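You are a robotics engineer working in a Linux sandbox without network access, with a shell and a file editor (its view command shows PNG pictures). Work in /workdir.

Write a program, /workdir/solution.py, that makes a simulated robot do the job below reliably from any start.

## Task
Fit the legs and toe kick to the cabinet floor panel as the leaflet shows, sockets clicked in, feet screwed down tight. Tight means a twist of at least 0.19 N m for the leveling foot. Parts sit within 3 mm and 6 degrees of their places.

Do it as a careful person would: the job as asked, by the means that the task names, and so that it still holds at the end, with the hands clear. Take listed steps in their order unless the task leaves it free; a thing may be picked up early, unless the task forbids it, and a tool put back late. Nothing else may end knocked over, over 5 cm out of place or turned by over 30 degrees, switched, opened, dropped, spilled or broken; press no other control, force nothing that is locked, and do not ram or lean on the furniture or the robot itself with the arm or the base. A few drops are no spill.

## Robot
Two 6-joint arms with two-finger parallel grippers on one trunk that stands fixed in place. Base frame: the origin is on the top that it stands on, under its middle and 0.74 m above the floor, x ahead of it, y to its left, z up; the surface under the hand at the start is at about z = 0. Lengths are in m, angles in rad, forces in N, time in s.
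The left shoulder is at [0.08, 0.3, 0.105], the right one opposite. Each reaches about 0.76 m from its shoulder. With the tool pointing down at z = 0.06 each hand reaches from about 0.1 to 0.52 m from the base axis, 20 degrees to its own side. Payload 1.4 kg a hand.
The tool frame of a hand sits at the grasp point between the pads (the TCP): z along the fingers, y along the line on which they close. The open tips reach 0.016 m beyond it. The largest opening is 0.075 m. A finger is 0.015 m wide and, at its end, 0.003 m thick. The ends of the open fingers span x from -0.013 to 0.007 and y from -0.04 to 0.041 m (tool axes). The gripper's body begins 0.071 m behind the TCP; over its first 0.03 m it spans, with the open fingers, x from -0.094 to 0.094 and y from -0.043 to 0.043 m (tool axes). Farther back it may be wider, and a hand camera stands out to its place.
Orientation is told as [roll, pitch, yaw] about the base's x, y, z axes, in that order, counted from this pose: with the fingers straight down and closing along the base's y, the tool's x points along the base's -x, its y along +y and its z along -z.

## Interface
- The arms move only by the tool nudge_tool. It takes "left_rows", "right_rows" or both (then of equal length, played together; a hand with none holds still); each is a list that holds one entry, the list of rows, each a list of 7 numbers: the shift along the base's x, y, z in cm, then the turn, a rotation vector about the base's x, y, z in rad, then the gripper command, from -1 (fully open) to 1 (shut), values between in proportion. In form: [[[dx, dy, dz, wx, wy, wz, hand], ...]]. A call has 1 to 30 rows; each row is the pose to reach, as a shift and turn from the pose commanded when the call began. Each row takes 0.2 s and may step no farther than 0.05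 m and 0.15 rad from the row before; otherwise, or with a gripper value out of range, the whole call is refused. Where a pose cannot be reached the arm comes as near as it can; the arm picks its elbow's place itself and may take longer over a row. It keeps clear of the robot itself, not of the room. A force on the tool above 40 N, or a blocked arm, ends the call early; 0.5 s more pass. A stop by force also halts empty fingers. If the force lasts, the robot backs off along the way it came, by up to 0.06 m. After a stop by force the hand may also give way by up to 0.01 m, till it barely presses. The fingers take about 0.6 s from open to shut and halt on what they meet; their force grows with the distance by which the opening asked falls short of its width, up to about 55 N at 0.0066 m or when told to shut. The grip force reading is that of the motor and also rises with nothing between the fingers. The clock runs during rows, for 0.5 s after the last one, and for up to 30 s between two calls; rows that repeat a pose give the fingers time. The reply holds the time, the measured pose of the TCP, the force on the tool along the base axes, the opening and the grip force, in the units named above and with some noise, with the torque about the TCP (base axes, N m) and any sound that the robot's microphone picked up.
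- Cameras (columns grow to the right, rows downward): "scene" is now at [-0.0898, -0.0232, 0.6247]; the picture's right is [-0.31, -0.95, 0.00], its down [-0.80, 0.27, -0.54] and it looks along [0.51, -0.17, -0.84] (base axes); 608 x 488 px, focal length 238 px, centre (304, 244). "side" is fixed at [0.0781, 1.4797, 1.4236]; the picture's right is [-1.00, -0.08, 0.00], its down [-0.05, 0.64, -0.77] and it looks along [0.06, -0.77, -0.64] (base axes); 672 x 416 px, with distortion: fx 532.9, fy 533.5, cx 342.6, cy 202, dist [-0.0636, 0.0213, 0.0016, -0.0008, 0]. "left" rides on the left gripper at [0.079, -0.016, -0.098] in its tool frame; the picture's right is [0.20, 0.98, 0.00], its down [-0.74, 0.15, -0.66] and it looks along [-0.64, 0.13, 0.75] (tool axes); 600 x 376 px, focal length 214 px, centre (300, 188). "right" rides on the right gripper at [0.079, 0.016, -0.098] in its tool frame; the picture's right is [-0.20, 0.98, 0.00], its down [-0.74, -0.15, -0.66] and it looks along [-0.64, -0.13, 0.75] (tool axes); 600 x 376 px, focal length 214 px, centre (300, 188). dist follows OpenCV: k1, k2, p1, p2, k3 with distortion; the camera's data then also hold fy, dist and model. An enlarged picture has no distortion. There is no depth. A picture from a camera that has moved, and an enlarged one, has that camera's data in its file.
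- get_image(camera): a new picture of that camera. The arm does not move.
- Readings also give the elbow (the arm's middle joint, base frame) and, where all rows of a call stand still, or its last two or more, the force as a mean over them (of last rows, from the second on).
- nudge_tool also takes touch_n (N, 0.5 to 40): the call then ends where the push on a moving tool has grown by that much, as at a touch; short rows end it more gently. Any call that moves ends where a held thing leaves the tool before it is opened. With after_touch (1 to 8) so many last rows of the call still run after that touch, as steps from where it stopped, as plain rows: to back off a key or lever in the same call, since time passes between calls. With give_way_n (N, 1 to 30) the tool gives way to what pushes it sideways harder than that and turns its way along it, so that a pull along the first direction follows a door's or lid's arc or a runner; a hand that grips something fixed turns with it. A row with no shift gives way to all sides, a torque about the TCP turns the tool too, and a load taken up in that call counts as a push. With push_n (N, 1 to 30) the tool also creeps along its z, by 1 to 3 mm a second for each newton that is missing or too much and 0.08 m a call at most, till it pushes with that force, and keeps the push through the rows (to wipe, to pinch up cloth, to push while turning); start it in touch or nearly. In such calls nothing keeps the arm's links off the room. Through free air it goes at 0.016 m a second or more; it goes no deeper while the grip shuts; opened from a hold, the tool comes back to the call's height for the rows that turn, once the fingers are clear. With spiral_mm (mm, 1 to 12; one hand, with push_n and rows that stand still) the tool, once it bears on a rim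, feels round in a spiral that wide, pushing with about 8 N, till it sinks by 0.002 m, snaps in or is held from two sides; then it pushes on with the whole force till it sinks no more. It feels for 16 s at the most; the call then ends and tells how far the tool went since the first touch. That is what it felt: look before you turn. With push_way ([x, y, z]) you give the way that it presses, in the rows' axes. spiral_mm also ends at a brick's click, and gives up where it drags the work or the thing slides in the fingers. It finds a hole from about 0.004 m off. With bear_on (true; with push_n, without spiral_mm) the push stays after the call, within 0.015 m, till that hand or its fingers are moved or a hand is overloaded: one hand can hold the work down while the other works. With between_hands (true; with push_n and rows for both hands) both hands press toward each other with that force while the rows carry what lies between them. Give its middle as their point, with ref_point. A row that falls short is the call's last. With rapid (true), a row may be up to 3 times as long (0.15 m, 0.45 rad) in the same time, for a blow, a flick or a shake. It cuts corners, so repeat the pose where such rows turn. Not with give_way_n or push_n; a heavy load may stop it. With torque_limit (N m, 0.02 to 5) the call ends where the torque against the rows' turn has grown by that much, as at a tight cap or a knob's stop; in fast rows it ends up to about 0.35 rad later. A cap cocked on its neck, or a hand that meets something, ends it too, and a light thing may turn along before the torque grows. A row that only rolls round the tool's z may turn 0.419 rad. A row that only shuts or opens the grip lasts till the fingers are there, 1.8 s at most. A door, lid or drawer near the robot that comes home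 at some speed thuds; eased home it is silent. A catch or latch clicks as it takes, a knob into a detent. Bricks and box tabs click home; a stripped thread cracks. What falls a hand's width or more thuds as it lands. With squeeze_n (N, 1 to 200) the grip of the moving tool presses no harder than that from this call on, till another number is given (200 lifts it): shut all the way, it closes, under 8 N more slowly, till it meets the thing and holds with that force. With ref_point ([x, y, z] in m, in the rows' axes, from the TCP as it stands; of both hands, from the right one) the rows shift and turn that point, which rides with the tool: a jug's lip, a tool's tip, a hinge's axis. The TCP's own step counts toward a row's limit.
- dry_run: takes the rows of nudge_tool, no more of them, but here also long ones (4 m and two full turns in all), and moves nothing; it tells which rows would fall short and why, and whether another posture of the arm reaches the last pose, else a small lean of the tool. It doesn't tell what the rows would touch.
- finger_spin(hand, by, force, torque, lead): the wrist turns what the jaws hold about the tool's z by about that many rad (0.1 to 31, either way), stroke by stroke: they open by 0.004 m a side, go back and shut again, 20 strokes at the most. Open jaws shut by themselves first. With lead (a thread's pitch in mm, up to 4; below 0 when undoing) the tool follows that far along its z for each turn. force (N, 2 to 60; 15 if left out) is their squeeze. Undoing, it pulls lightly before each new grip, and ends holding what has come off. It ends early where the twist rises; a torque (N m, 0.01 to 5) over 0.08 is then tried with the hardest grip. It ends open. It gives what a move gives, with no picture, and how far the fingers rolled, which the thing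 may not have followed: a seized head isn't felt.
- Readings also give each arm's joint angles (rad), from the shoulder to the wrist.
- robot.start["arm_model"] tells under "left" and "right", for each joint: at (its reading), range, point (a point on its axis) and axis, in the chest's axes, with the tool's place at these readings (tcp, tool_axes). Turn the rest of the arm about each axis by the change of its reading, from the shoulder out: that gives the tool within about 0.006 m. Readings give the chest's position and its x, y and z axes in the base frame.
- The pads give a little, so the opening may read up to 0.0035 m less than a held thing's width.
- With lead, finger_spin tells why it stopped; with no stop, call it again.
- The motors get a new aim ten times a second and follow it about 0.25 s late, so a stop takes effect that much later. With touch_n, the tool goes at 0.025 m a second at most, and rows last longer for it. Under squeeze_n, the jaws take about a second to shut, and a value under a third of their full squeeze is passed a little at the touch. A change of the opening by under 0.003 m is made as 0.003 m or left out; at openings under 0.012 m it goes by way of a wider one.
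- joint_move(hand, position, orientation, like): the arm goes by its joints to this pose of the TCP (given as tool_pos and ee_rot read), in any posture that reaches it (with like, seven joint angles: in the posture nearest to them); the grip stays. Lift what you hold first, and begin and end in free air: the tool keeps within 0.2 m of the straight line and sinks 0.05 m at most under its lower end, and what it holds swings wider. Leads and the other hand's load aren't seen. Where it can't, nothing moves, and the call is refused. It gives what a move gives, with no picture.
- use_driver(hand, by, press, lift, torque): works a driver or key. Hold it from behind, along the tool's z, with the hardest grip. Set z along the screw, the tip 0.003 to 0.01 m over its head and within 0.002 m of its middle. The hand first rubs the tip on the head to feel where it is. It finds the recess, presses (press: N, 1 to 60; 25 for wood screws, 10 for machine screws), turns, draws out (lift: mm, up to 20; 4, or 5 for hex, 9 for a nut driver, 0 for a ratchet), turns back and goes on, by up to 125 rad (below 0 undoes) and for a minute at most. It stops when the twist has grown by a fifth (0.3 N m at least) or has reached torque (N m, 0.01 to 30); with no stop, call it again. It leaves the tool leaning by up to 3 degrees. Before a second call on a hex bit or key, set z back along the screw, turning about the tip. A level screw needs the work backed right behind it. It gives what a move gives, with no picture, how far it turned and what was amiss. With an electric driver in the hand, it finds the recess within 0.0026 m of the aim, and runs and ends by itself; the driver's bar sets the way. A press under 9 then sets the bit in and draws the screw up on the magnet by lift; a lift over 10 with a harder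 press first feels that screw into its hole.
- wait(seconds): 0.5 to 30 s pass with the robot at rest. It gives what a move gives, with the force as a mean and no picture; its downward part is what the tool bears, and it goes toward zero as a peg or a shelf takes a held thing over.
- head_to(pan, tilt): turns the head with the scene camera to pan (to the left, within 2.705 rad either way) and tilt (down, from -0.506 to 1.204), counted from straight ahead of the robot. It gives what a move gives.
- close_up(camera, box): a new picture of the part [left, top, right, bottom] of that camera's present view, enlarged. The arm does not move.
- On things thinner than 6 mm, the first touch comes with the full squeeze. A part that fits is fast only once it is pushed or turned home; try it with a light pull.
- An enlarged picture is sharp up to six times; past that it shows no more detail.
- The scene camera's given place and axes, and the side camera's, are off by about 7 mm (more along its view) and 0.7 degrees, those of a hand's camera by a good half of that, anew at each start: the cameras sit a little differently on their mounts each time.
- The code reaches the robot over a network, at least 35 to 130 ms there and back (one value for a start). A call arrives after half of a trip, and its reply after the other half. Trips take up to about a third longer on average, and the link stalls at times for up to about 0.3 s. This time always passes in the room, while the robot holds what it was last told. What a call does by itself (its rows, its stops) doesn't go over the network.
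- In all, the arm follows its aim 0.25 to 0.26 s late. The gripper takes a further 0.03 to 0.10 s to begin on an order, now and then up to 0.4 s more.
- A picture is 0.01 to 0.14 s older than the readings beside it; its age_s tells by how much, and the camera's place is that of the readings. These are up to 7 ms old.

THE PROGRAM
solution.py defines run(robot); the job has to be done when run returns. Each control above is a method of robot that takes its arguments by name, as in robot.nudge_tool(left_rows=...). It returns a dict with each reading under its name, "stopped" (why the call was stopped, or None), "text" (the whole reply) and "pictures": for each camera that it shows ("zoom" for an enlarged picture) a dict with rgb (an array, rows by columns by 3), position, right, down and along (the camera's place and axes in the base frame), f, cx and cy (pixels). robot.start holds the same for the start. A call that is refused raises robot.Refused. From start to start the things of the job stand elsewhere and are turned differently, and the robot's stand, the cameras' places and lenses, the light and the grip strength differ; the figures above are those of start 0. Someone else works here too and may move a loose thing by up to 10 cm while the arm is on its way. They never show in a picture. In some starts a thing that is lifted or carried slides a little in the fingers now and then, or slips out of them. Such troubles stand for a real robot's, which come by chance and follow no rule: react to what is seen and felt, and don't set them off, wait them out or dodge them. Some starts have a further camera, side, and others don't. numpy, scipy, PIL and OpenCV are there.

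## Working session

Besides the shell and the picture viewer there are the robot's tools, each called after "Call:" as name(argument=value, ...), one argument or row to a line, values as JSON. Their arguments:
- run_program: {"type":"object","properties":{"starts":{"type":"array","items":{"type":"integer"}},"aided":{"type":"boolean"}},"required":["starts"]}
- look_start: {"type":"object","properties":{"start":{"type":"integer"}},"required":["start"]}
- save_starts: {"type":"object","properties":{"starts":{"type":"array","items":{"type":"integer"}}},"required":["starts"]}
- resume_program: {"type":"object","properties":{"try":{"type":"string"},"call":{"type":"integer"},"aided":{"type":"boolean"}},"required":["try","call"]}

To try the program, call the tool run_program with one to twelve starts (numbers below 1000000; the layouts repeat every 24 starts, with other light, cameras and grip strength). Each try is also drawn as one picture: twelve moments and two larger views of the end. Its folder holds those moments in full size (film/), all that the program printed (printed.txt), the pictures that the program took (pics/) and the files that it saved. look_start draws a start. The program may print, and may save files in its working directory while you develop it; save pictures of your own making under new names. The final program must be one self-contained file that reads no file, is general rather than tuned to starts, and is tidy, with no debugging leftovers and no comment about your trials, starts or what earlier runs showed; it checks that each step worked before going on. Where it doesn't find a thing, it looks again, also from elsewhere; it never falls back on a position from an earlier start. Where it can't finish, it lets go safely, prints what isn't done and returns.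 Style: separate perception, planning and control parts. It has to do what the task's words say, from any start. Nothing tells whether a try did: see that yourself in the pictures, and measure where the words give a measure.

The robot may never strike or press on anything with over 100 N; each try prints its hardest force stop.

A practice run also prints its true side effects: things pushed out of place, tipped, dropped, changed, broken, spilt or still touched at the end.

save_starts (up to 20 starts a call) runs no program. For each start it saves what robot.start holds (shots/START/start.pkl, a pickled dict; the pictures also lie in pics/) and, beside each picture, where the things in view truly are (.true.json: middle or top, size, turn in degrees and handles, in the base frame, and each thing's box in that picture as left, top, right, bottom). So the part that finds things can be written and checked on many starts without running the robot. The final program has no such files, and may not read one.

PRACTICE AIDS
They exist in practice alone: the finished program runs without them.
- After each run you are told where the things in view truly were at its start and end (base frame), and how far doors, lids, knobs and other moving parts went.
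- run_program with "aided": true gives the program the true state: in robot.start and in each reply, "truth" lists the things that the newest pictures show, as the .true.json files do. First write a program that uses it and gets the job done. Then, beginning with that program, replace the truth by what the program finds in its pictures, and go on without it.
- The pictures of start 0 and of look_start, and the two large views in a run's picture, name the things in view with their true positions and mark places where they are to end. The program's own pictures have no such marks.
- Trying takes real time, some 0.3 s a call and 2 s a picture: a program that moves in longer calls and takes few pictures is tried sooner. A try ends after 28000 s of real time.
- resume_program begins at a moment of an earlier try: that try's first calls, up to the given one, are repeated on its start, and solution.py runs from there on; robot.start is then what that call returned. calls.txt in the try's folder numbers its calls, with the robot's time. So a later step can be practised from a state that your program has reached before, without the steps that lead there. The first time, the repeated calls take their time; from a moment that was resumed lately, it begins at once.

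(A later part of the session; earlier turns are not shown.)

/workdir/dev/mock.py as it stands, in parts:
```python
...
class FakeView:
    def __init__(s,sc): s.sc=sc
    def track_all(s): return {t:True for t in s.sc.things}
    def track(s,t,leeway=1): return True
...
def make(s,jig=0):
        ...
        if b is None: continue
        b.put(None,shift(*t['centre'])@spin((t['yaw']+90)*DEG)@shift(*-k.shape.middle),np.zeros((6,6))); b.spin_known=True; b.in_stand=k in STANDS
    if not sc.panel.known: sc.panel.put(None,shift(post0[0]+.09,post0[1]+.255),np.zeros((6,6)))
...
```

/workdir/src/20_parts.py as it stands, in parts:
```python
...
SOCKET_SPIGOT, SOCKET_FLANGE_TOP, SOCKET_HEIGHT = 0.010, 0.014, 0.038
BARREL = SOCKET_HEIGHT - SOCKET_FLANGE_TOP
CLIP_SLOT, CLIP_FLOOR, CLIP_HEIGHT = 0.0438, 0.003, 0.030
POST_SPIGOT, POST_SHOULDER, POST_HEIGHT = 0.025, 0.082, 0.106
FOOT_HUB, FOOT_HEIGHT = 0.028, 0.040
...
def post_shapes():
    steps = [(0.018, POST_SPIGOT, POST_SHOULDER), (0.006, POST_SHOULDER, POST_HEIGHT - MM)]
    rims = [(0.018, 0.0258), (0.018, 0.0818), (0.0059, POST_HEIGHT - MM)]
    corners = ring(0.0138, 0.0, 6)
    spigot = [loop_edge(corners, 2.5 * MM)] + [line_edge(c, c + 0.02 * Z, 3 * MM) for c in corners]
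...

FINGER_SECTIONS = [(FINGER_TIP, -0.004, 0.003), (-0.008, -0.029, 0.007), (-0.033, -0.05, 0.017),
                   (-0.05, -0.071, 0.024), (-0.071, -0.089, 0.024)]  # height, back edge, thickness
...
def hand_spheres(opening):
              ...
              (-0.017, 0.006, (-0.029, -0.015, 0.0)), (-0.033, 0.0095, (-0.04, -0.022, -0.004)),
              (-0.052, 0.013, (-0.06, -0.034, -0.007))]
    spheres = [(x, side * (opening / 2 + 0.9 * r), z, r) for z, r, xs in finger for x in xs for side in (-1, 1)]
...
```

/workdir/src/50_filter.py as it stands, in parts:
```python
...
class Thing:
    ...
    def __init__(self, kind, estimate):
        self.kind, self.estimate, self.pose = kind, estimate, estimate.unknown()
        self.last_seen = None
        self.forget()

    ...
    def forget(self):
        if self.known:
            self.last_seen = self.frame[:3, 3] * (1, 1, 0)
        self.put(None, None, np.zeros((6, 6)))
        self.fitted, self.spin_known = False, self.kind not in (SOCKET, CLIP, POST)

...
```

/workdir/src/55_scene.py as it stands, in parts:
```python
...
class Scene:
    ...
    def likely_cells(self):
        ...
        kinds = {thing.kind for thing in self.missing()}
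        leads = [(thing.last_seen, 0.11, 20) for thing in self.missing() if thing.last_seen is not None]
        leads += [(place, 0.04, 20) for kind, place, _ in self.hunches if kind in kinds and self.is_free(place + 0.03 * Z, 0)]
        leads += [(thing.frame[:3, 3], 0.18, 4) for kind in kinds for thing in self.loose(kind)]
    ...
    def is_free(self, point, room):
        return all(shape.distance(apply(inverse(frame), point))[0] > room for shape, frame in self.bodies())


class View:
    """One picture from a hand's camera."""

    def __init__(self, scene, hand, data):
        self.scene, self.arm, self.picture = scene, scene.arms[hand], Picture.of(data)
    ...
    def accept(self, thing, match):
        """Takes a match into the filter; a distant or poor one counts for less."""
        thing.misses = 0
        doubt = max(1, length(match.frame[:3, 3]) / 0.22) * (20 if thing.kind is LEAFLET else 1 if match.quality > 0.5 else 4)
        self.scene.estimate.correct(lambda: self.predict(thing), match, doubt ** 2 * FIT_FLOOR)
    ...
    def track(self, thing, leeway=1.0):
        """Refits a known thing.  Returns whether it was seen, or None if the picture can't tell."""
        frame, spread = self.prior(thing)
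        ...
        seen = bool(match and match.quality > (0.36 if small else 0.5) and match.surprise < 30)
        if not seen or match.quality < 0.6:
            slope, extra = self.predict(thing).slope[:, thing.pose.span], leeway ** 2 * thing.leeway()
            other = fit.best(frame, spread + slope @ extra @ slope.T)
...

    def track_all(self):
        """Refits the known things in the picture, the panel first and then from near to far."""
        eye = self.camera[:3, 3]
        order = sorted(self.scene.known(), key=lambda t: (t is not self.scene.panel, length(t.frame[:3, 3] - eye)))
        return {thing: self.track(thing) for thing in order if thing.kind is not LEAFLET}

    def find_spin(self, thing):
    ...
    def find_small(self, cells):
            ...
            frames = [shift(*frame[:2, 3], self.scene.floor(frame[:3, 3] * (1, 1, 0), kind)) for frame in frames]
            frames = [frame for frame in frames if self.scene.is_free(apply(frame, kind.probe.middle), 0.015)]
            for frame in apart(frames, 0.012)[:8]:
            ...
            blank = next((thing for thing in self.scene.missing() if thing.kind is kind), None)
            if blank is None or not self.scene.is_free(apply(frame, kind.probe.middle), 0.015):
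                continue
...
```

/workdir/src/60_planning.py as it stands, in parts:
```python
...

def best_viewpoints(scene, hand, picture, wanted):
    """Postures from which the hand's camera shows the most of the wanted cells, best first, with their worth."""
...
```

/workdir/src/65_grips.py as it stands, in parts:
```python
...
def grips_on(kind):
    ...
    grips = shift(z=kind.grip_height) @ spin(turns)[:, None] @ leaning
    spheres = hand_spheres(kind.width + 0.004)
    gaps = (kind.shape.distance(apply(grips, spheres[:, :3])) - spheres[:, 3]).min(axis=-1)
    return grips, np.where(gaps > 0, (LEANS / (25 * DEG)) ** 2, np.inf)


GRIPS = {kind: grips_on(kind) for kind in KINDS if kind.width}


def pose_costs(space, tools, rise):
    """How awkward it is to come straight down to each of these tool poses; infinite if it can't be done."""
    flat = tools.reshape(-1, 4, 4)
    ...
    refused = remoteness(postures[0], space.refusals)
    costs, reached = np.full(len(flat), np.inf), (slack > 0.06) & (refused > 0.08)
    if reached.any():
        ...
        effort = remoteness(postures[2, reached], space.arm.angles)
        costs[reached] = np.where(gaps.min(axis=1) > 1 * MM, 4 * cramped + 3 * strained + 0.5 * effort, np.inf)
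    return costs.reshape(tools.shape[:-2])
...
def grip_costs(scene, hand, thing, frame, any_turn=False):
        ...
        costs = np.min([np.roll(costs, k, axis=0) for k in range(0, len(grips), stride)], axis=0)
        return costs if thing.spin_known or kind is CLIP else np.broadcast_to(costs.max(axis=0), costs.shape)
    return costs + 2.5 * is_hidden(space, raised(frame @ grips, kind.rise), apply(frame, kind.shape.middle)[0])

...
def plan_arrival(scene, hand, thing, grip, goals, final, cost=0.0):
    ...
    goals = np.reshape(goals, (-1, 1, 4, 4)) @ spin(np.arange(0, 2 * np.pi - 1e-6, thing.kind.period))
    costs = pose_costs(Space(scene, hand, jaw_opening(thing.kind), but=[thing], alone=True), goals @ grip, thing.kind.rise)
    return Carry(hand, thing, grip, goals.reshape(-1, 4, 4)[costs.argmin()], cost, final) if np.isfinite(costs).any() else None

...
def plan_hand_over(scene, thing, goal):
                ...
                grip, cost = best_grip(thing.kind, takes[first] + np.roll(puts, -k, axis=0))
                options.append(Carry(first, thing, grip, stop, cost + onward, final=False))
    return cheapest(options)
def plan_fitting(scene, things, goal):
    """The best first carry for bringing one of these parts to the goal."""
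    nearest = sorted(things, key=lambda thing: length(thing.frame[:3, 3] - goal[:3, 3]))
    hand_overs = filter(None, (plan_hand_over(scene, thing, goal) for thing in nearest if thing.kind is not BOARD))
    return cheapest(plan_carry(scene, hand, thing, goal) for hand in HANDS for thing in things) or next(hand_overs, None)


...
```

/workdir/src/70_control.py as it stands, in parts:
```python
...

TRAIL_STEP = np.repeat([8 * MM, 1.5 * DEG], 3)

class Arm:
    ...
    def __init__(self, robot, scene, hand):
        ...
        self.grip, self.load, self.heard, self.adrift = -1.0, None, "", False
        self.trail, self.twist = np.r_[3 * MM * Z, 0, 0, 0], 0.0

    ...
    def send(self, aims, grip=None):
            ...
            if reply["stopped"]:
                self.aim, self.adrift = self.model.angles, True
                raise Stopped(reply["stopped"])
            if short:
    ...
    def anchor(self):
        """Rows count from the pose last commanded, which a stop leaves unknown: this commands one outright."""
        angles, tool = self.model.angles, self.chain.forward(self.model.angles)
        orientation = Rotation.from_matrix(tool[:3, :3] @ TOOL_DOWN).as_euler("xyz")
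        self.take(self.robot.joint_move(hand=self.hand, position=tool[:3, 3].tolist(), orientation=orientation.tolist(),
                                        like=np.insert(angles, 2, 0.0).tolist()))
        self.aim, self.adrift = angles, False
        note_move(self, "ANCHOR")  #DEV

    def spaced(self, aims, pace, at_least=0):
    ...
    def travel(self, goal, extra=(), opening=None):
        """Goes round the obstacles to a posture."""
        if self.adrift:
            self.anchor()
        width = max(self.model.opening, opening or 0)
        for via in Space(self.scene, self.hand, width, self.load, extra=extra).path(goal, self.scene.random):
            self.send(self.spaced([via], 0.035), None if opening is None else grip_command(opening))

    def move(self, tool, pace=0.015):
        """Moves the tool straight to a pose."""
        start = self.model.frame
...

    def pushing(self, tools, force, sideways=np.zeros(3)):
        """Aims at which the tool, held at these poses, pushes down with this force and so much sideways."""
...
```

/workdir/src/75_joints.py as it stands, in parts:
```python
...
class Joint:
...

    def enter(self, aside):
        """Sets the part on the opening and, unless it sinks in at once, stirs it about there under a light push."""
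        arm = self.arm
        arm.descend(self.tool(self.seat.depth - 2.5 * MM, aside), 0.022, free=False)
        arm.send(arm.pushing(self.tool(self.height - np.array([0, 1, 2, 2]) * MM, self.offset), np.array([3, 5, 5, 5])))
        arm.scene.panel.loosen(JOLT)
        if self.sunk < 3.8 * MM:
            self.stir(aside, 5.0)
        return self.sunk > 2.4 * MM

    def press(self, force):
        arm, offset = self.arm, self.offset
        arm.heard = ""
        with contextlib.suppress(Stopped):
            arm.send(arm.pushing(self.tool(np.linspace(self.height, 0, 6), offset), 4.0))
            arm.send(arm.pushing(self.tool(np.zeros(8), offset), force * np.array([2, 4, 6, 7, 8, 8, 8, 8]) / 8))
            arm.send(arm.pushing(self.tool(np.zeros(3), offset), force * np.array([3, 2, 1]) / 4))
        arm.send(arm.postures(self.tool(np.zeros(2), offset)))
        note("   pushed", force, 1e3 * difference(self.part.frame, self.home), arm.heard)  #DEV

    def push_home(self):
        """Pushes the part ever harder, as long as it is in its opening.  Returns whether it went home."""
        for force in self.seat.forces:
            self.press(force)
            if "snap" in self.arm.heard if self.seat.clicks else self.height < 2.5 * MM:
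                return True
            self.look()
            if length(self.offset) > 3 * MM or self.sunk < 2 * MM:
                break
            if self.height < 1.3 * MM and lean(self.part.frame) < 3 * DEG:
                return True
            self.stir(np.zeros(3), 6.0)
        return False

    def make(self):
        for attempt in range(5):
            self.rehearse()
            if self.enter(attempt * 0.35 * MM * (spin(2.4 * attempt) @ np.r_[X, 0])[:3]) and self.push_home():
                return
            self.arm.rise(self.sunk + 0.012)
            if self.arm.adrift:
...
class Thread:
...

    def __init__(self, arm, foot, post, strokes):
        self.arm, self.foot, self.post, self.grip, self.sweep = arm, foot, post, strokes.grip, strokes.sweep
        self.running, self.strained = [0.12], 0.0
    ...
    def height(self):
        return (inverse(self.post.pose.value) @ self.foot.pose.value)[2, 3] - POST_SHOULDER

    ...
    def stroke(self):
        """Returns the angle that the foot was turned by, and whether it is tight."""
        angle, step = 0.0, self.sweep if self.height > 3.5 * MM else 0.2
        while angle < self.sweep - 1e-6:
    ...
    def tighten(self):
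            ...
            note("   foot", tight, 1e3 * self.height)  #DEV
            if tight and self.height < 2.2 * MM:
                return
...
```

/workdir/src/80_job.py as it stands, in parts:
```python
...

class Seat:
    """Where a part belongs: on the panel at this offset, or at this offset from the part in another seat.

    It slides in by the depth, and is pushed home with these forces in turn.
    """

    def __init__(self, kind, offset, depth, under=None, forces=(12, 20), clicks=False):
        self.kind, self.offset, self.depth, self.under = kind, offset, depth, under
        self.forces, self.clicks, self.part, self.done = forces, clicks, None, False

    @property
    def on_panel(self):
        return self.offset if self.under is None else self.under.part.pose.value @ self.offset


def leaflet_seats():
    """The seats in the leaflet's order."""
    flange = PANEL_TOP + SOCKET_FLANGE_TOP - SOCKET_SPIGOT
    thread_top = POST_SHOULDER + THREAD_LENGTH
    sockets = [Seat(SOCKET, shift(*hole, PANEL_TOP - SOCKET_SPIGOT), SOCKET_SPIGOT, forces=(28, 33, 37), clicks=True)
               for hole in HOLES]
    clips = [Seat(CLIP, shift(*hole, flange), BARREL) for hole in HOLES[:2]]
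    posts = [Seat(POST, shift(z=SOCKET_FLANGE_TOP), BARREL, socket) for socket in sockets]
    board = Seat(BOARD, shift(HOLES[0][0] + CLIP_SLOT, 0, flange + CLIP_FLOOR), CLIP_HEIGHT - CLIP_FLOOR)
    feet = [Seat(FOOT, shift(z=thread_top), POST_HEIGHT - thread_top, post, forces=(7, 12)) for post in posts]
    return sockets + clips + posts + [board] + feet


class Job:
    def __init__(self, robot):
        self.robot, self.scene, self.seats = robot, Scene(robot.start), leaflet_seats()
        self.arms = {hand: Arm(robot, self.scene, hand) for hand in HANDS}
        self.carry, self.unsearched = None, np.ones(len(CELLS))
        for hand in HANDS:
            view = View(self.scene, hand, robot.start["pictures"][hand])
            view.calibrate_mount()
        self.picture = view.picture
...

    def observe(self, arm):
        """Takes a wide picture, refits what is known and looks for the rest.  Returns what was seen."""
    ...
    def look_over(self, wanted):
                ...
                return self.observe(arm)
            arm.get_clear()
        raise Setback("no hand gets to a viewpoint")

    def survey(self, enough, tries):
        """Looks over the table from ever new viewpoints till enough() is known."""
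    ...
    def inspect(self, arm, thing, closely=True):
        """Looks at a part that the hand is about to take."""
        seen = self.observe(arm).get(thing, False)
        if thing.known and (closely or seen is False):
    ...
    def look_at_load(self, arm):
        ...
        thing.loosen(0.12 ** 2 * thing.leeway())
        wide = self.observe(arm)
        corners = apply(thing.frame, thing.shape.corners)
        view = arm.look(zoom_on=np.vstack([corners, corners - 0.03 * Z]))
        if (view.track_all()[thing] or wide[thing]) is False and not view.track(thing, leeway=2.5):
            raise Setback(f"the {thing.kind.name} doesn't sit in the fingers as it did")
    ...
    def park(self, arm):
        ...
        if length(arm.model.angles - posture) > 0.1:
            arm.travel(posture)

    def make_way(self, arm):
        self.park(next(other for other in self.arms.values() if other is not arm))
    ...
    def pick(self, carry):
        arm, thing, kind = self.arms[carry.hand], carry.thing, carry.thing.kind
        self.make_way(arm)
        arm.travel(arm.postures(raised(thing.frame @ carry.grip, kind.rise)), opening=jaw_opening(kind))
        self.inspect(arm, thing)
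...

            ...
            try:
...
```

```bash
cd /workdir && rm -rf src_bak_2 && cp -r src src_bak_2 && python - <<'E'
import sys; sys.path.insert(0,'dev')
from ed import *
rep('20','''    steps = [(0.018, POST_SPIGOT, POST_SHOULDER), (0.006, POST_SHOULDER, POST_HEIGHT - MM)]
    rims = [(0.018, 0.0258), (0.018, 0.0818), (0.0059, POST_HEIGHT - MM)]
    corners = ring(0.0138, 0.0, 6)''','''    steps = [(0.018, POST_SPIGOT, POST_SHOULDER - MM), (0.0057, POST_SHOULDER, POST_HEIGHT - MM)]
    rims = [(0.018, 0.0252), (0.018, POST_SHOULDER - MM), (0.017, POST_SHOULDER), (0.0049, POST_HEIGHT)]
    corners = ring(0.0139, 0.0, 6)''',
'''              (-0.052, 0.013, (-0.06, -0.034, -0.007))]''','''              (-0.052, 0.013, (-0.056, -0.034, -0.007)), (-0.065, 0.011, (-0.08,))]''',
'''FINGER_SECTIONS =''','''BOARD_END = Box(-BOARD_THICKNESS / 2, BOARD_THICKNESS / 2, BOARD_LENGTH / 2 - 0.04, BOARD_LENGTH / 2, 0, BOARD_HEIGHT)

FINGER_SECTIONS =''')
rep('50','''        self.last_seen = None
''','''        self.last_seen, self.sightings = None, 0
''','''        if self.known:
            self.last_seen = self.frame[:3, 3] * (1, 1, 0)
        self.put(None, None, np.zeros((6, 6)))
''','''        if self.known and self.sightings > 2:
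            self.last_seen = self.frame[:3, 3] * (1, 1, 0)
        self.put(None, None, np.zeros((6, 6)))
        self.sightings = 0
''')
rep('55','''        thing.misses = 0
        doubt''','''        thing.misses, thing.sightings = 0, thing.sightings + 1
        doubt''',
'''        """Refits a known thing.  Returns whether it was seen, or None if the picture can't tell."""''',
'''        """Refits a known thing, which may have moved by so many times its leeway.

        Returns whether it was seen, or None if the picture can't tell.
        """''',
'''        if not seen or match.quality < 0.6:
''','''        if leeway and (not seen or match.quality < 0.6):
''',
'''    def track_all(self):
        """Refits the known things in the picture, the panel first and then from near to far."""
        eye = self.camera[:3, 3]
        order = sorted(self.scene.known(), key=lambda t: (t is not self.scene.panel, length(t.frame[:3, 3] - eye)))
        return {thing: self.track(thing) for thing in order if thing.kind is not LEAFLET}
''','''    def track_all(self, subject=None):
        """Refits the panel, the small parts and the subject, from near to far.  Other fitted parts stay put."""
        eye = self.camera[:3, 3]
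        things = [thing for thing in self.scene.known() if thing is subject or thing.kind not in (LEAFLET, BOARD)]
        things.sort(key=lambda thing: (thing.kind is not PANEL, length(thing.frame[:3, 3] - eye)))
        return {thing: self.track(thing, leeway=float(thing is subject or not thing.fitted)) for thing in things}
''',
'''            frames = [frame for frame in frames if self.scene.is_free(apply(frame, kind.probe.middle), 0.015)]''',
'''            frames = [frame for frame in frames if self.scene.is_vacant(frame[:3, 3])]''',
'''            if blank is None or not self.scene.is_free(apply(frame, kind.probe.middle), 0.015):''',
'''            if blank is None or not self.scene.is_vacant(frame[:3, 3]):''',
'''if kind in kinds and self.is_free(place + 0.03 * Z, 0)]''','''if kind in kinds and self.is_vacant(place)]''',
'''        leads = [(thing.last_seen, 0.11, 20) for''','''        leads = [(thing.last_seen, 0.11, 10) for''',
'''        leads += [(place, 0.04, 20) for''','''        leads += [(place, 0.04, 10) for''',
'''for shape, frame in self.bodies())

''','''for shape, frame in self.bodies())

    def is_vacant(self, place):
        """Whether a small part can stand there, as far as is known."""
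        return self.is_free(place + 0.028 * Z, 0.011)

''')
cut('60','def best_viewpoints(',None,'''def viewpoints(scene, hand):
    """Free postures high over the table, drawn at random, and the camera's poses there."""
    arm = scene.arms[hand]
    draws = scene.random.uniform((-1.9, 0.12, 0.15, -0.1, -1.7), (1.9, 0.33, 0.26, 0.7, 1.7), (900, 5))
    postures = arm.postures(tool_over(arm, *draws.T))
    postures = postures[(arm.chain.slack(postures) > 0.1) & (remoteness(postures, scene.refusals[hand]) > 0.2)]
    space = Space(scene, hand, MAX_OPENING, extra=[(UNSEEN, pose())], alone=True)
    postures = postures[space.clearances(postures).min(axis=1) > TRAVEL_MARGIN]
    return postures, arm.frames(postures)[0] @ arm.mount.value


def in_plain_view(picture, points):
    """Which of these points, in the camera's frame, lie well inside the picture and away from the fingers."""
    columns, rows = np.moveaxis(picture.pixels(points) / picture.size, -1, 0)
    return picture.shows(points, 25) & ((rows < 0.42) | (abs(columns - 0.5) > 0.3) & (rows < 0.7))


def viewpoints_on_cells(scene, hand, picture, wanted):
    """Postures from which the hand's camera shows much of the wanted cells, each with its worth."""
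    arm, (postures, cameras) = scene.arms[hand], viewpoints(scene, hand)
    points = apply(inverse(cameras), CELLS + 0.025 * Z)
    steep = length(CELLS[:, :2] - cameras[:, None, :2, 3]) < 1.5 * cameras[:, None, 2, 3]
    sharp = np.clip((0.5 - length(points)) / 0.12, 0, 1)
    effort = (1 + 0.15 * remoteness(postures, arm.angles)) / np.clip(remoteness(postures, scene.viewpoints[hand]), 0.1, 0.6)
    likely = np.argsort(-((in_plain_view(picture, points) * steep * sharp) @ wanted) / effort)[:12]
    return [((scene.cells_in_sight(arm, cameras[k], picture) > 0.9) * sharp[k] @ wanted / effort[k], hand, postures[k])
            for k in likely]


def viewpoints_on_end(scene, hand, picture, end):
    """Postures from which the hand's camera shows this end of the board from the side, each with its worth."""
    arm, (postures, cameras) = scene.arms[hand], viewpoints(scene, hand)
    upright = apply(end, np.linspace(BOARD_END.high, BOARD_END.high * (1, 1, 0.2), 8))
    points, sights = apply(inverse(cameras), upright), upright.mean(axis=0) - cameras[:, :3, 3]
    worths = in_plain_view(picture, points).all(axis=1) * np.sqrt(abs(sights @ end[:3, 0])) / length(sights) ** 2
    worths *= length(np.cross(sights, end[:3, 1])) / length(sights) / (1 + 0.1 * remoteness(postures, arm.angles))
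    fits = {k: EdgeFit(picture, None, scene.blockers(arm, cameras[k], scene.board)) for k in np.argsort(-worths)[:12]}
    return [(worths[k] * fit.unblocked(points[k]).mean() ** 2, hand, postures[k]) for k, fit in fits.items() if worths[k]]
''')
rep('65','''    spheres = hand_spheres(kind.width + 0.004)
    gaps = (kind.shape.distance(apply(grips, spheres[:, :3])) - spheres[:, 3]).min(axis=-1)
    return grips, np.where(gaps > 0, (LEANS / (25 * DEG)) ** 2, np.inf)
''','''    spheres = hand_spheres(kind.width + 0.004)
    gaps = (kind.shape.distance(apply(grips, spheres[:, :3])) - spheres[:, 3]).min(axis=-1)
    if kind is CLIP:
        spheres = np.vstack([hand_spheres(opening) for opening in np.linspace(kind.width, jaw_opening(kind), 4)])
        slot = Shape(kind.shape.solids[1:])
        gaps = np.minimum(gaps, (slot.distance(apply(grips, spheres[:, :3])) - spheres[:, 3]).min(axis=-1) - 5 * MM)
    return grips, np.where(gaps > 0, (LEANS / (25 * DEG)) ** 2, np.inf)
''',
'''def pose_costs(space, tools, rise):
    """How awkward it is to come straight down to each of these tool poses; infinite if it can't be done."""''',
'''def pose_costs(space, tools, rise, committed=False):
    """How awkward it is to come straight down to each of these tool poses; infinite if it can't be done.

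    A hand that is committed to its grip may use the reserve that was planned in.
    """
    least_slack, least_gap = (0.02, -4 * MM) if committed else (0.06, 1 * MM)''',
'''(slack > 0.06) & (refused''','''(slack > least_slack) & (refused''',
'''gaps.min(axis=1) > 1 * MM, 4''','''gaps.min(axis=1) > least_gap, 4''',
'''        return costs if thing.spin_known or kind is CLIP else np.broadcast_to(costs.max(axis=0), costs.shape)
''','''        return costs if thing.spin_known or kind is CLIP else (costs + np.minimum(costs, 20).mean(axis=0)) / 2
''',
'''    costs = pose_costs(Space(scene, hand, jaw_opening(thing.kind), but=[thing], alone=True), goals @ grip, thing.kind.rise)
''','''    space = Space(scene, hand, jaw_opening(thing.kind), but=[thing], alone=True)
    costs = pose_costs(space, goals @ grip, thing.kind.rise, committed=thing.held)
''',
'''stop, cost + onward, final=False))''','''stop, 3 + max(cost, onward) + 0.3 * min(cost, onward), final=False))''',
'''    nearest = sorted(things, key=lambda thing: length(thing.frame[:3, 3] - goal[:3, 3]))
    hand_overs = filter(None, (plan_hand_over(scene, thing, goal) for thing in nearest if thing.kind is not BOARD))
    return cheapest(plan_carry(scene, hand, thing, goal) for hand in HANDS for thing in things) or next(hand_overs, None)
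''','''    direct = cheapest(plan_carry(scene, hand, thing, goal) for hand in HANDS for thing in things)
    if direct and direct.cost < 11:
        return direct
    nearest = sorted(things, key=lambda thing: length(thing.frame[:3, 3] - goal[:3, 3]))
    hand_overs = filter(None, (plan_hand_over(scene, thing, goal) for thing in nearest if thing.kind is not BOARD))
    return cheapest([direct, next(hand_overs, None)])
''')
rep('70','''TRAIL_STEP = np.repeat''','''USUAL_TRAIL = np.r_[3 * MM * Z, 0, 0, 0]
TRAIL_STEP = np.repeat''',
'''np.r_[3 * MM * Z, 0, 0, 0], 0.0''','''USUAL_TRAIL, 0.0''',
'''                self.aim, self.adrift = self.model.angles, True
                raise Stopped(reply["stopped"])''','''                self.aim, self.adrift = self.model.angles, False
                raise Stopped(reply["stopped"])''',
'''        """Rows count from the pose last commanded, which a stop leaves unknown: this commands one outright."""''',
'''        """Rows count from the pose last commanded.  After one fell short that is unknown, so this commands one outright."""''',
'''        self.take(self.robot.joint_move(hand=self.hand, position=tool[:3, 3].tolist(), orientation=orientation.tolist(),
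                                        like=np.insert(angles, 2, 0.0).tolist()))
        self.aim, self.adrift = angles, False
        note_move(self, "ANCHOR")  #DEV
''','''        with contextlib.suppress(self.robot.Refused):
            self.take(self.robot.joint_move(hand=self.hand, position=tool[:3, 3].tolist(),
                                            orientation=orientation.tolist(), like=np.insert(angles, 2, 0.0).tolist()))
            self.aim, self.adrift = angles, False
            note_move(self, "ANCHOR")  #DEV
''',
'''        if self.adrift:
            self.anchor()
        width''','''        width''',
'''None if opening is None else grip_command(opening))
''','''None if opening is None else grip_command(opening))
        if self.adrift:
            self.anchor()
''',
'''    def pushing(self''','''    def lower(self, tool):
        """Carries a downward stroke on to a pose."""
        heights = np.linspace(self.model.frame[2, 3] - tool[2, 3], 0, 5)[1:]
        self.send(self.postures(raised(nudged(tool, -self.trail), heights)))

    def pushing(self''')
cut('75','    def enter(self','    def make(self','''    def enter(self, aside):
        """Sets the part on the opening and, unless it sinks in at once, stirs it about there under a light push."""
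        arm = self.arm
        arm.descend(self.tool(self.seat.depth - self.seat.lead_in, aside), self.seat.lead_in + 0.02, free=False)
        arm.scene.panel.loosen(JOLT)
        if self.sunk < 4.8 * MM:
            arm.send(arm.pushing(self.tool(self.height - np.array([0, 1, 2, 2]) * MM, self.offset), np.array([3, 5, 5, 5])))
        if self.sunk < 3.8 * MM:
            self.stir(aside, 5.0)
        return self.sunk > 2.4 * MM

    def line_up(self):
        """The clips leave the board free along its length: it is eased up and down till it is right there too."""
        for _ in range(4):
            if abs(self.offset @ self.home[:3, 1]) > 0.8 * MM and self.height < 6 * MM:
                self.arm.descend(self.tool(3 * MM), 0.010)
                self.arm.lower(self.tool(0.0))
                note("   lined up", 1e3 * self.offset)  #DEV

    def press(self, force):
        arm = self.arm
        arm.heard = ""
        with contextlib.suppress(Stopped):
            arm.lower(self.tool(0.0))
            arm.send(arm.pushing(self.tool(np.zeros(8)), force * np.array([2, 4, 6, 7, 8, 8, 8, 8]) / 8))
            arm.send(arm.pushing(self.tool(np.zeros(3)), force * np.array([3, 2, 1]) / 4))
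        arm.send(arm.postures(self.tool(np.zeros(2), self.offset)))
        note("   pushed", force, 1e3 * difference(self.part.frame, self.home), arm.heard)  #DEV

    def push_home(self):
        """Pushes the part ever harder, as long as it is in its opening.  Returns whether it went home."""
        for force in self.seat.forces:
            self.press(force)
            if "snap" in self.arm.heard if self.seat.clicks else self.height < 3.5 * MM:
                return True
            self.look()
            if length(self.offset * self.seat.guided) > 3 * MM or self.sunk < 2 * MM:
                break
            if self.height < 1.3 * MM and lean(self.part.frame) < 3 * DEG:
                return True
            self.stir(np.zeros(3), 6.0)
        return False

''')
rep('75','''and self.push_home():
                return
''','''and self.push_home():
                return self.line_up() if self.part.kind is BOARD else None
''',
'''    def __init__(self, arm, foot, post, strokes):
        self.arm, self.foot, self.post, self.grip, self.sweep = arm, foot, post, strokes.grip, strokes.sweep''',
'''    def __init__(self, arm, foot, strokes):
        self.arm, self.foot, self.grip, self.sweep = arm, foot, strokes.grip, strokes.sweep''',
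'''        return (inverse(self.post.pose.value) @ self.foot.pose.value)[2, 3] - POST_SHOULDER''',
'''        return self.foot.pose.value[2, 3] - (FLANGE_TOP + POST_SHOULDER)''',
'''        angle, step = 0.0, self.sweep if self.height > 3.5 * MM else 0.2''',
'''        far = self.height - self.sweep * THREAD_PITCH / (2 * np.pi) > 1.5 * MM
        angle, step = 0.0, self.sweep if far else 0.2''',
'''self.height < 2.2 * MM''','''self.height < 3 * MM''')
rep('20','''BARREL = SOCKET_HEIGHT - SOCKET_FLANGE_TOP
''','''BARREL = SOCKET_HEIGHT - SOCKET_FLANGE_TOP
FLANGE_TOP = PANEL_TOP + SOCKET_FLANGE_TOP - SOCKET_SPIGOT  # of a fitted socket, over the table
''')
cut('80','class Seat:','class Job:','''class Seat:
    """Where a part belongs: on the panel at this offset, or at this offset from the part in another seat.

    It slides in by the depth, of which the lead-in is tried without feeling, and is pushed home with these forces.
    """

    def __init__(self, kind, offset, depth, under=None, lead_in=7 * MM, forces=(12, 20), clicks=False):
        self.kind, self.offset, self.depth, self.under, self.lead_in = kind, offset, depth, under, lead_in
        self.forces, self.clicks, self.part, self.done = forces, clicks, None, False
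        self.guided = X if kind is BOARD else X + Y

    @property
    def on_panel(self):
        return self.offset if self.under is None else self.under.part.pose.value @ self.offset

    def holds(self, off):
        """Whether a part that is off its place by this step counts as fitted.  The board's weight tips it outward."""
        if self.kind is BOARD:
            return np.all(abs(off) < np.r_[np.array([4, 1.6, 6]) * MM, np.array([2, 6, 1.5]) * DEG])
        turned_away = self.kind is CLIP and abs(off[5]) > 3.5 * DEG
        return self.clicks or length(off[:3]) < 2.5 * MM and length(off[3:5]) < 4 * DEG and not turned_away


def leaflet_seats():
    """The seats in the leaflet's order."""
    thread_top = POST_SHOULDER + THREAD_LENGTH
    sockets = [Seat(SOCKET, shift(*hole, PANEL_TOP - SOCKET_SPIGOT), SOCKET_SPIGOT, lead_in=2.5 * MM,
                    forces=(28, 33, 37), clicks=True) for hole in HOLES]
    clips = [Seat(CLIP, shift(*hole, FLANGE_TOP), BARREL, lead_in=2.5 * MM) for hole in HOLES[:2]]
    posts = [Seat(POST, shift(z=SOCKET_FLANGE_TOP), BARREL, socket) for socket in sockets]
    board = Seat(BOARD, shift(HOLES[0][0] + CLIP_SLOT, 0, FLANGE_TOP + CLIP_FLOOR), CLIP_HEIGHT - CLIP_FLOOR, forces=(8, 12))
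    feet = [Seat(FOOT, shift(z=thread_top), POST_HEIGHT - thread_top, post, forces=(7, 12)) for post in posts]
    return sockets + clips + posts + [board] + feet


''')
cut('80','    def observe(self','    def survey(self','''    def observe(self, arm, subject=None):
        """Takes a wide picture, refits what is known and looks for the rest.  Returns what was seen."""
        scene, view = self.scene, arm.look()
        seen = view.track_all(subject)
        for thing in seen:
            if thing is scene.panel and 2 <= thing.misses < 5:
                thing.loosen(9 * thing.leeway())
            elif thing.misses >= 2 and not thing.fitted and not thing.held:
                note("FORGET", thing.kind.name, thing.frame[:3, 3])  #DEV
                thing.forget()
        if scene.missing():
            self.unsearched[view.find_missing()] *= 0.2
        return seen

    def go_to_viewpoint(self, options):
        """Takes a hand to the best of these viewpoints that it can get to, and returns its arm."""
        for _, hand, posture in sorted(options, key=lambda option: -option[0])[:6]:
            arm = self.arms[hand]
            self.scene.viewpoints[hand] = self.scene.viewpoints[hand][-5:] + [posture]
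            with contextlib.suppress(Setback):
                self.make_way(arm)
                arm.travel(posture, extra=[(UNSEEN, pose())], opening=None if arm.load else MAX_OPENING)
                return arm
            arm.get_clear()
        raise Setback("no hand gets to a viewpoint")

    def look_over(self, wanted):
        """Observes with the hand that can see the most of the cells that it is wanted for."""
        options = [viewpoints_on_cells(self.scene, hand, self.picture, cells) for hand, cells in wanted.items()]
        return self.observe(self.go_to_viewpoint(itertools.chain(*options)))

    def look_at_ends(self, board):
        """Only its ends tell where the board is along its length.  Returns whether it was seen."""
        along, seen = np.r_[board.pose.value[:3, 1], 0, 0, 0], []
        board.loosen(np.outer(along, along) * (4 * MM) ** 2)
        for turn in (0, np.pi):
            options = [viewpoints_on_end(self.scene, hand, self.picture, board.frame @ spin(turn)) for hand in HANDS]
            if any(options):
                arm = self.go_to_viewpoint(itertools.chain(*options))
                self.observe(arm, board)
            if any(options) and board.known:
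                view = arm.look(zoom_on=apply(board.frame @ spin(turn), BOARD_END.corners))
                seen.append(view.track_all(board)[board])
        return any(seen)

''')
rep('80','''        seen = self.observe(arm).get(thing, False)''','''        seen = self.observe(arm, thing).get(thing, False)''',
'''        wide = self.observe(arm)
''','''        wide = self.observe(arm, thing)
''','''view.track_all()[thing] or''','''view.track_all(thing)[thing] or''',
'''            arm.travel(posture)

    def make_way''','''            arm.travel(posture, extra=[(UNSEEN, pose())])

    def make_way''',
'''        self.make_way(arm)
        arm.travel(arm.postures(raised(thing.frame @ carry.grip, kind.rise)), opening=jaw_opening(kind))
''','''        if kind is BOARD and thing.in_stand and not self.look_at_ends(thing):
            thing.forget()
            raise Setback(f"the {kind.name} is not where it was")
        self.make_way(arm)
        arm.travel(arm.postures(raised(thing.frame @ carry.grip, kind.rise)), opening=jaw_opening(kind))
''',
'''            if length(miss[:2]) < 1.5 * MM and abs(miss[2]) < 2 * MM:
                break
        arm.set_grip(1.0)
''','''            if length(miss[:2]) < 1.5 * MM and abs(miss[2]) < 2 * MM or miss[2] > 0.01:
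                break
        if length(miss[:3]) > 5 * MM:
            raise Setback(f"the fingers don't get round the {kind.name}")
        arm.set_grip(1.0)
''',
'''        self.let_go(arm, panel, place, variances([0.5 * MM] * 3, [0.5 * DEG] * 2, 2 * DEG))
        if thing.kind is BOARD:
            thing.loosen(variances(0, 3 * MM, 0, 0, 0, 0))
        self.observe(arm)
        if thing.kind is CLIP:
            self.inspect(arm, thing)
        off = difference(thing.pose.value, place)
        note("FITTED", thing.kind.name, 1e3 * off)  #DEV
        if not seat.clicks and (length(off[:3]) > 2.5 * MM or length(off[3:5]) > 4 * DEG or thing.kind is CLIP and abs(off[5]) > 3.5 * DEG):
''','''        if thing.kind is BOARD:
            tipped = nudged(place, np.r_[-1 * MM * Z, 3 * DEG * Y])
            self.let_go(arm, panel, tipped, variances(0.7 * MM, 0, 0.7 * MM, 0.2 * DEG, 1.5 * DEG, 0.2 * DEG))
        else:
            self.let_go(arm, panel, place, variances([0.5 * MM] * 3, [0.5 * DEG] * 2, 2 * DEG))
        self.check(arm, seat)

    def check(self, arm, seat):
        """Looks whether a part that was let go sits in its place."""
        thing = seat.part
        if thing.kind is BOARD:
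            self.look_at_ends(thing)
        else:
            self.inspect(arm, thing, closely=thing.kind is CLIP)
        places = seat.on_panel @ spin(np.arange(0, 2 * np.pi - 1e-6, thing.kind.period))
        off = min(difference(thing.pose.value, places), key=lambda step: abs(step[5]))
        note("FITTED", thing.kind.name, 1e3 * off)  #DEV
        if not seat.holds(off):
''',
'''Thread(arm, foot, seat.under.part, strokes)''','''Thread(arm, foot, strokes)''',
'''            arm.get_clear()
            if arm.load and put_down''','''            arm.trail = USUAL_TRAIL
            arm.get_clear()
            if arm.load and put_down''',
'''        for attempt in range(attempts):
            try:
                if attempt:
                    self.recover(put_down=attempt % 3 == 0)
''','''        stuck = False
        for attempt in range(attempts):
            try:
                if attempt:
                    self.recover(put_down=stuck or attempt % 3 == 0)
''',
'''                print(f"Setback: {str(setback)[:90]}")
''','''                print(f"Setback: {str(setback)[:90]}")
                stuck = isinstance(setback, Unreachable) and not stuck
''')
E
grep -n "Shape(kind.shape.solids\[1:\])" src/65_grips.py; cd dev; sed -i 's/def track_all(s): return/def track_all(s,subject=None): return/' mock.py; sed -i "s/b.spin_known=True; b.in_stand=k in STANDS/b.spin_known=k is not POST; b.in_stand=k in STANDS/" mock.py; (timeout 550 python mock.py q 0 9 > /tmp/m1.txt 2>&1 &) ; timeout 550 python mock.py q 2 11; sleep 20; cat /tmp/m1.txt
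```

```text
24:        slot = Shape(kind.shape.solids[1:])
Setback: no free path
2 [] 15 {'rows': 1293, 'calls': 205, 'hand_overs': 0, 'slow': 31.8, 'sweeps': [140, 150, 140, 70]} 59s
11 [] 15 {'rows': 1247, 'calls': 207, 'hand_overs': 0, 'slow': 4.0, 'sweeps': [150, 140, 140, 140]} 22s
Setback: no hand can do this with the kick board clip
Setback: the kick board clip can't be found
0 [] 5 {'rows': 656, 'calls': 88, 'hand_overs': 0, 'slow': 1.8, 'sweeps': []} 17s
Setback: no free path
9 [] 15 {'rows': 1367, 'calls': 219, 'hand_overs': 1, 'slow': 11.4, 'sweeps': [140, 150, 140, 70]} 53s
```

```bash
cd /workdir && wc -l src/*.py && cat build.sh
```

```text
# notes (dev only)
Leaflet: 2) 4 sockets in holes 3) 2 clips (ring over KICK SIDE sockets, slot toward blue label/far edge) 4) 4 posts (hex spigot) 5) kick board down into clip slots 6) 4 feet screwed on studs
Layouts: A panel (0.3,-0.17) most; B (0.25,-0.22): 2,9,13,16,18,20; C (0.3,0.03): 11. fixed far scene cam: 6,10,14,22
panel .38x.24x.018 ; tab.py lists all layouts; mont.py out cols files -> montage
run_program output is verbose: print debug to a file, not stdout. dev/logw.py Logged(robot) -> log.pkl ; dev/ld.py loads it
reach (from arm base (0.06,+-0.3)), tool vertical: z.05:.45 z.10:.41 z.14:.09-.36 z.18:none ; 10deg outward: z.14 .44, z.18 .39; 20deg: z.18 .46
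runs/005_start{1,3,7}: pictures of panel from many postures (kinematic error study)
panel frame (x toward kick side): holes x=-0.075,+0.055 y=+-0.135 r=.0173 ; blue label x .099-.119 y +-.1
kin error model that fits to .4mm/.1deg: base pose 6 (sd 8mm,1deg) + joint offsets (wrist ~2.5deg, others .7deg) + cam mount (4mm,.4deg) + small sag (dev/g3.py)
TCP is 0.044 off the roll joint axis (tool +x); body x in [-.094,0], camera on +x side. Plan: joint EKF (arm calib + part poses) w/ edge fitting, hand cams only; analytic IK + grasp search + regrasp for handover
   224 src/10_geometry.py
   155 src/20_parts.py
    79 src/30_kinematics.py
   275 src/40_vision.py
   201 src/50_filter.py
   289 src/55_scene.py
   169 src/60_planning.py
   177 src/65_grips.py
   168 src/70_control.py
   170 src/75_joints.py
   374 src/80_job.py
  2281 total
#!/bin/bash
# ./build.sh [final]
cd /workdir
if [ "$1" = final ]; then cat src/*.py | grep -v '#DEV' > solution.py; else cat src/*.py dev/hooks.py $1 > solution.py; fi
python -c "import ast;ast.parse(open('solution.py').read())" && wc -l solution.py
```

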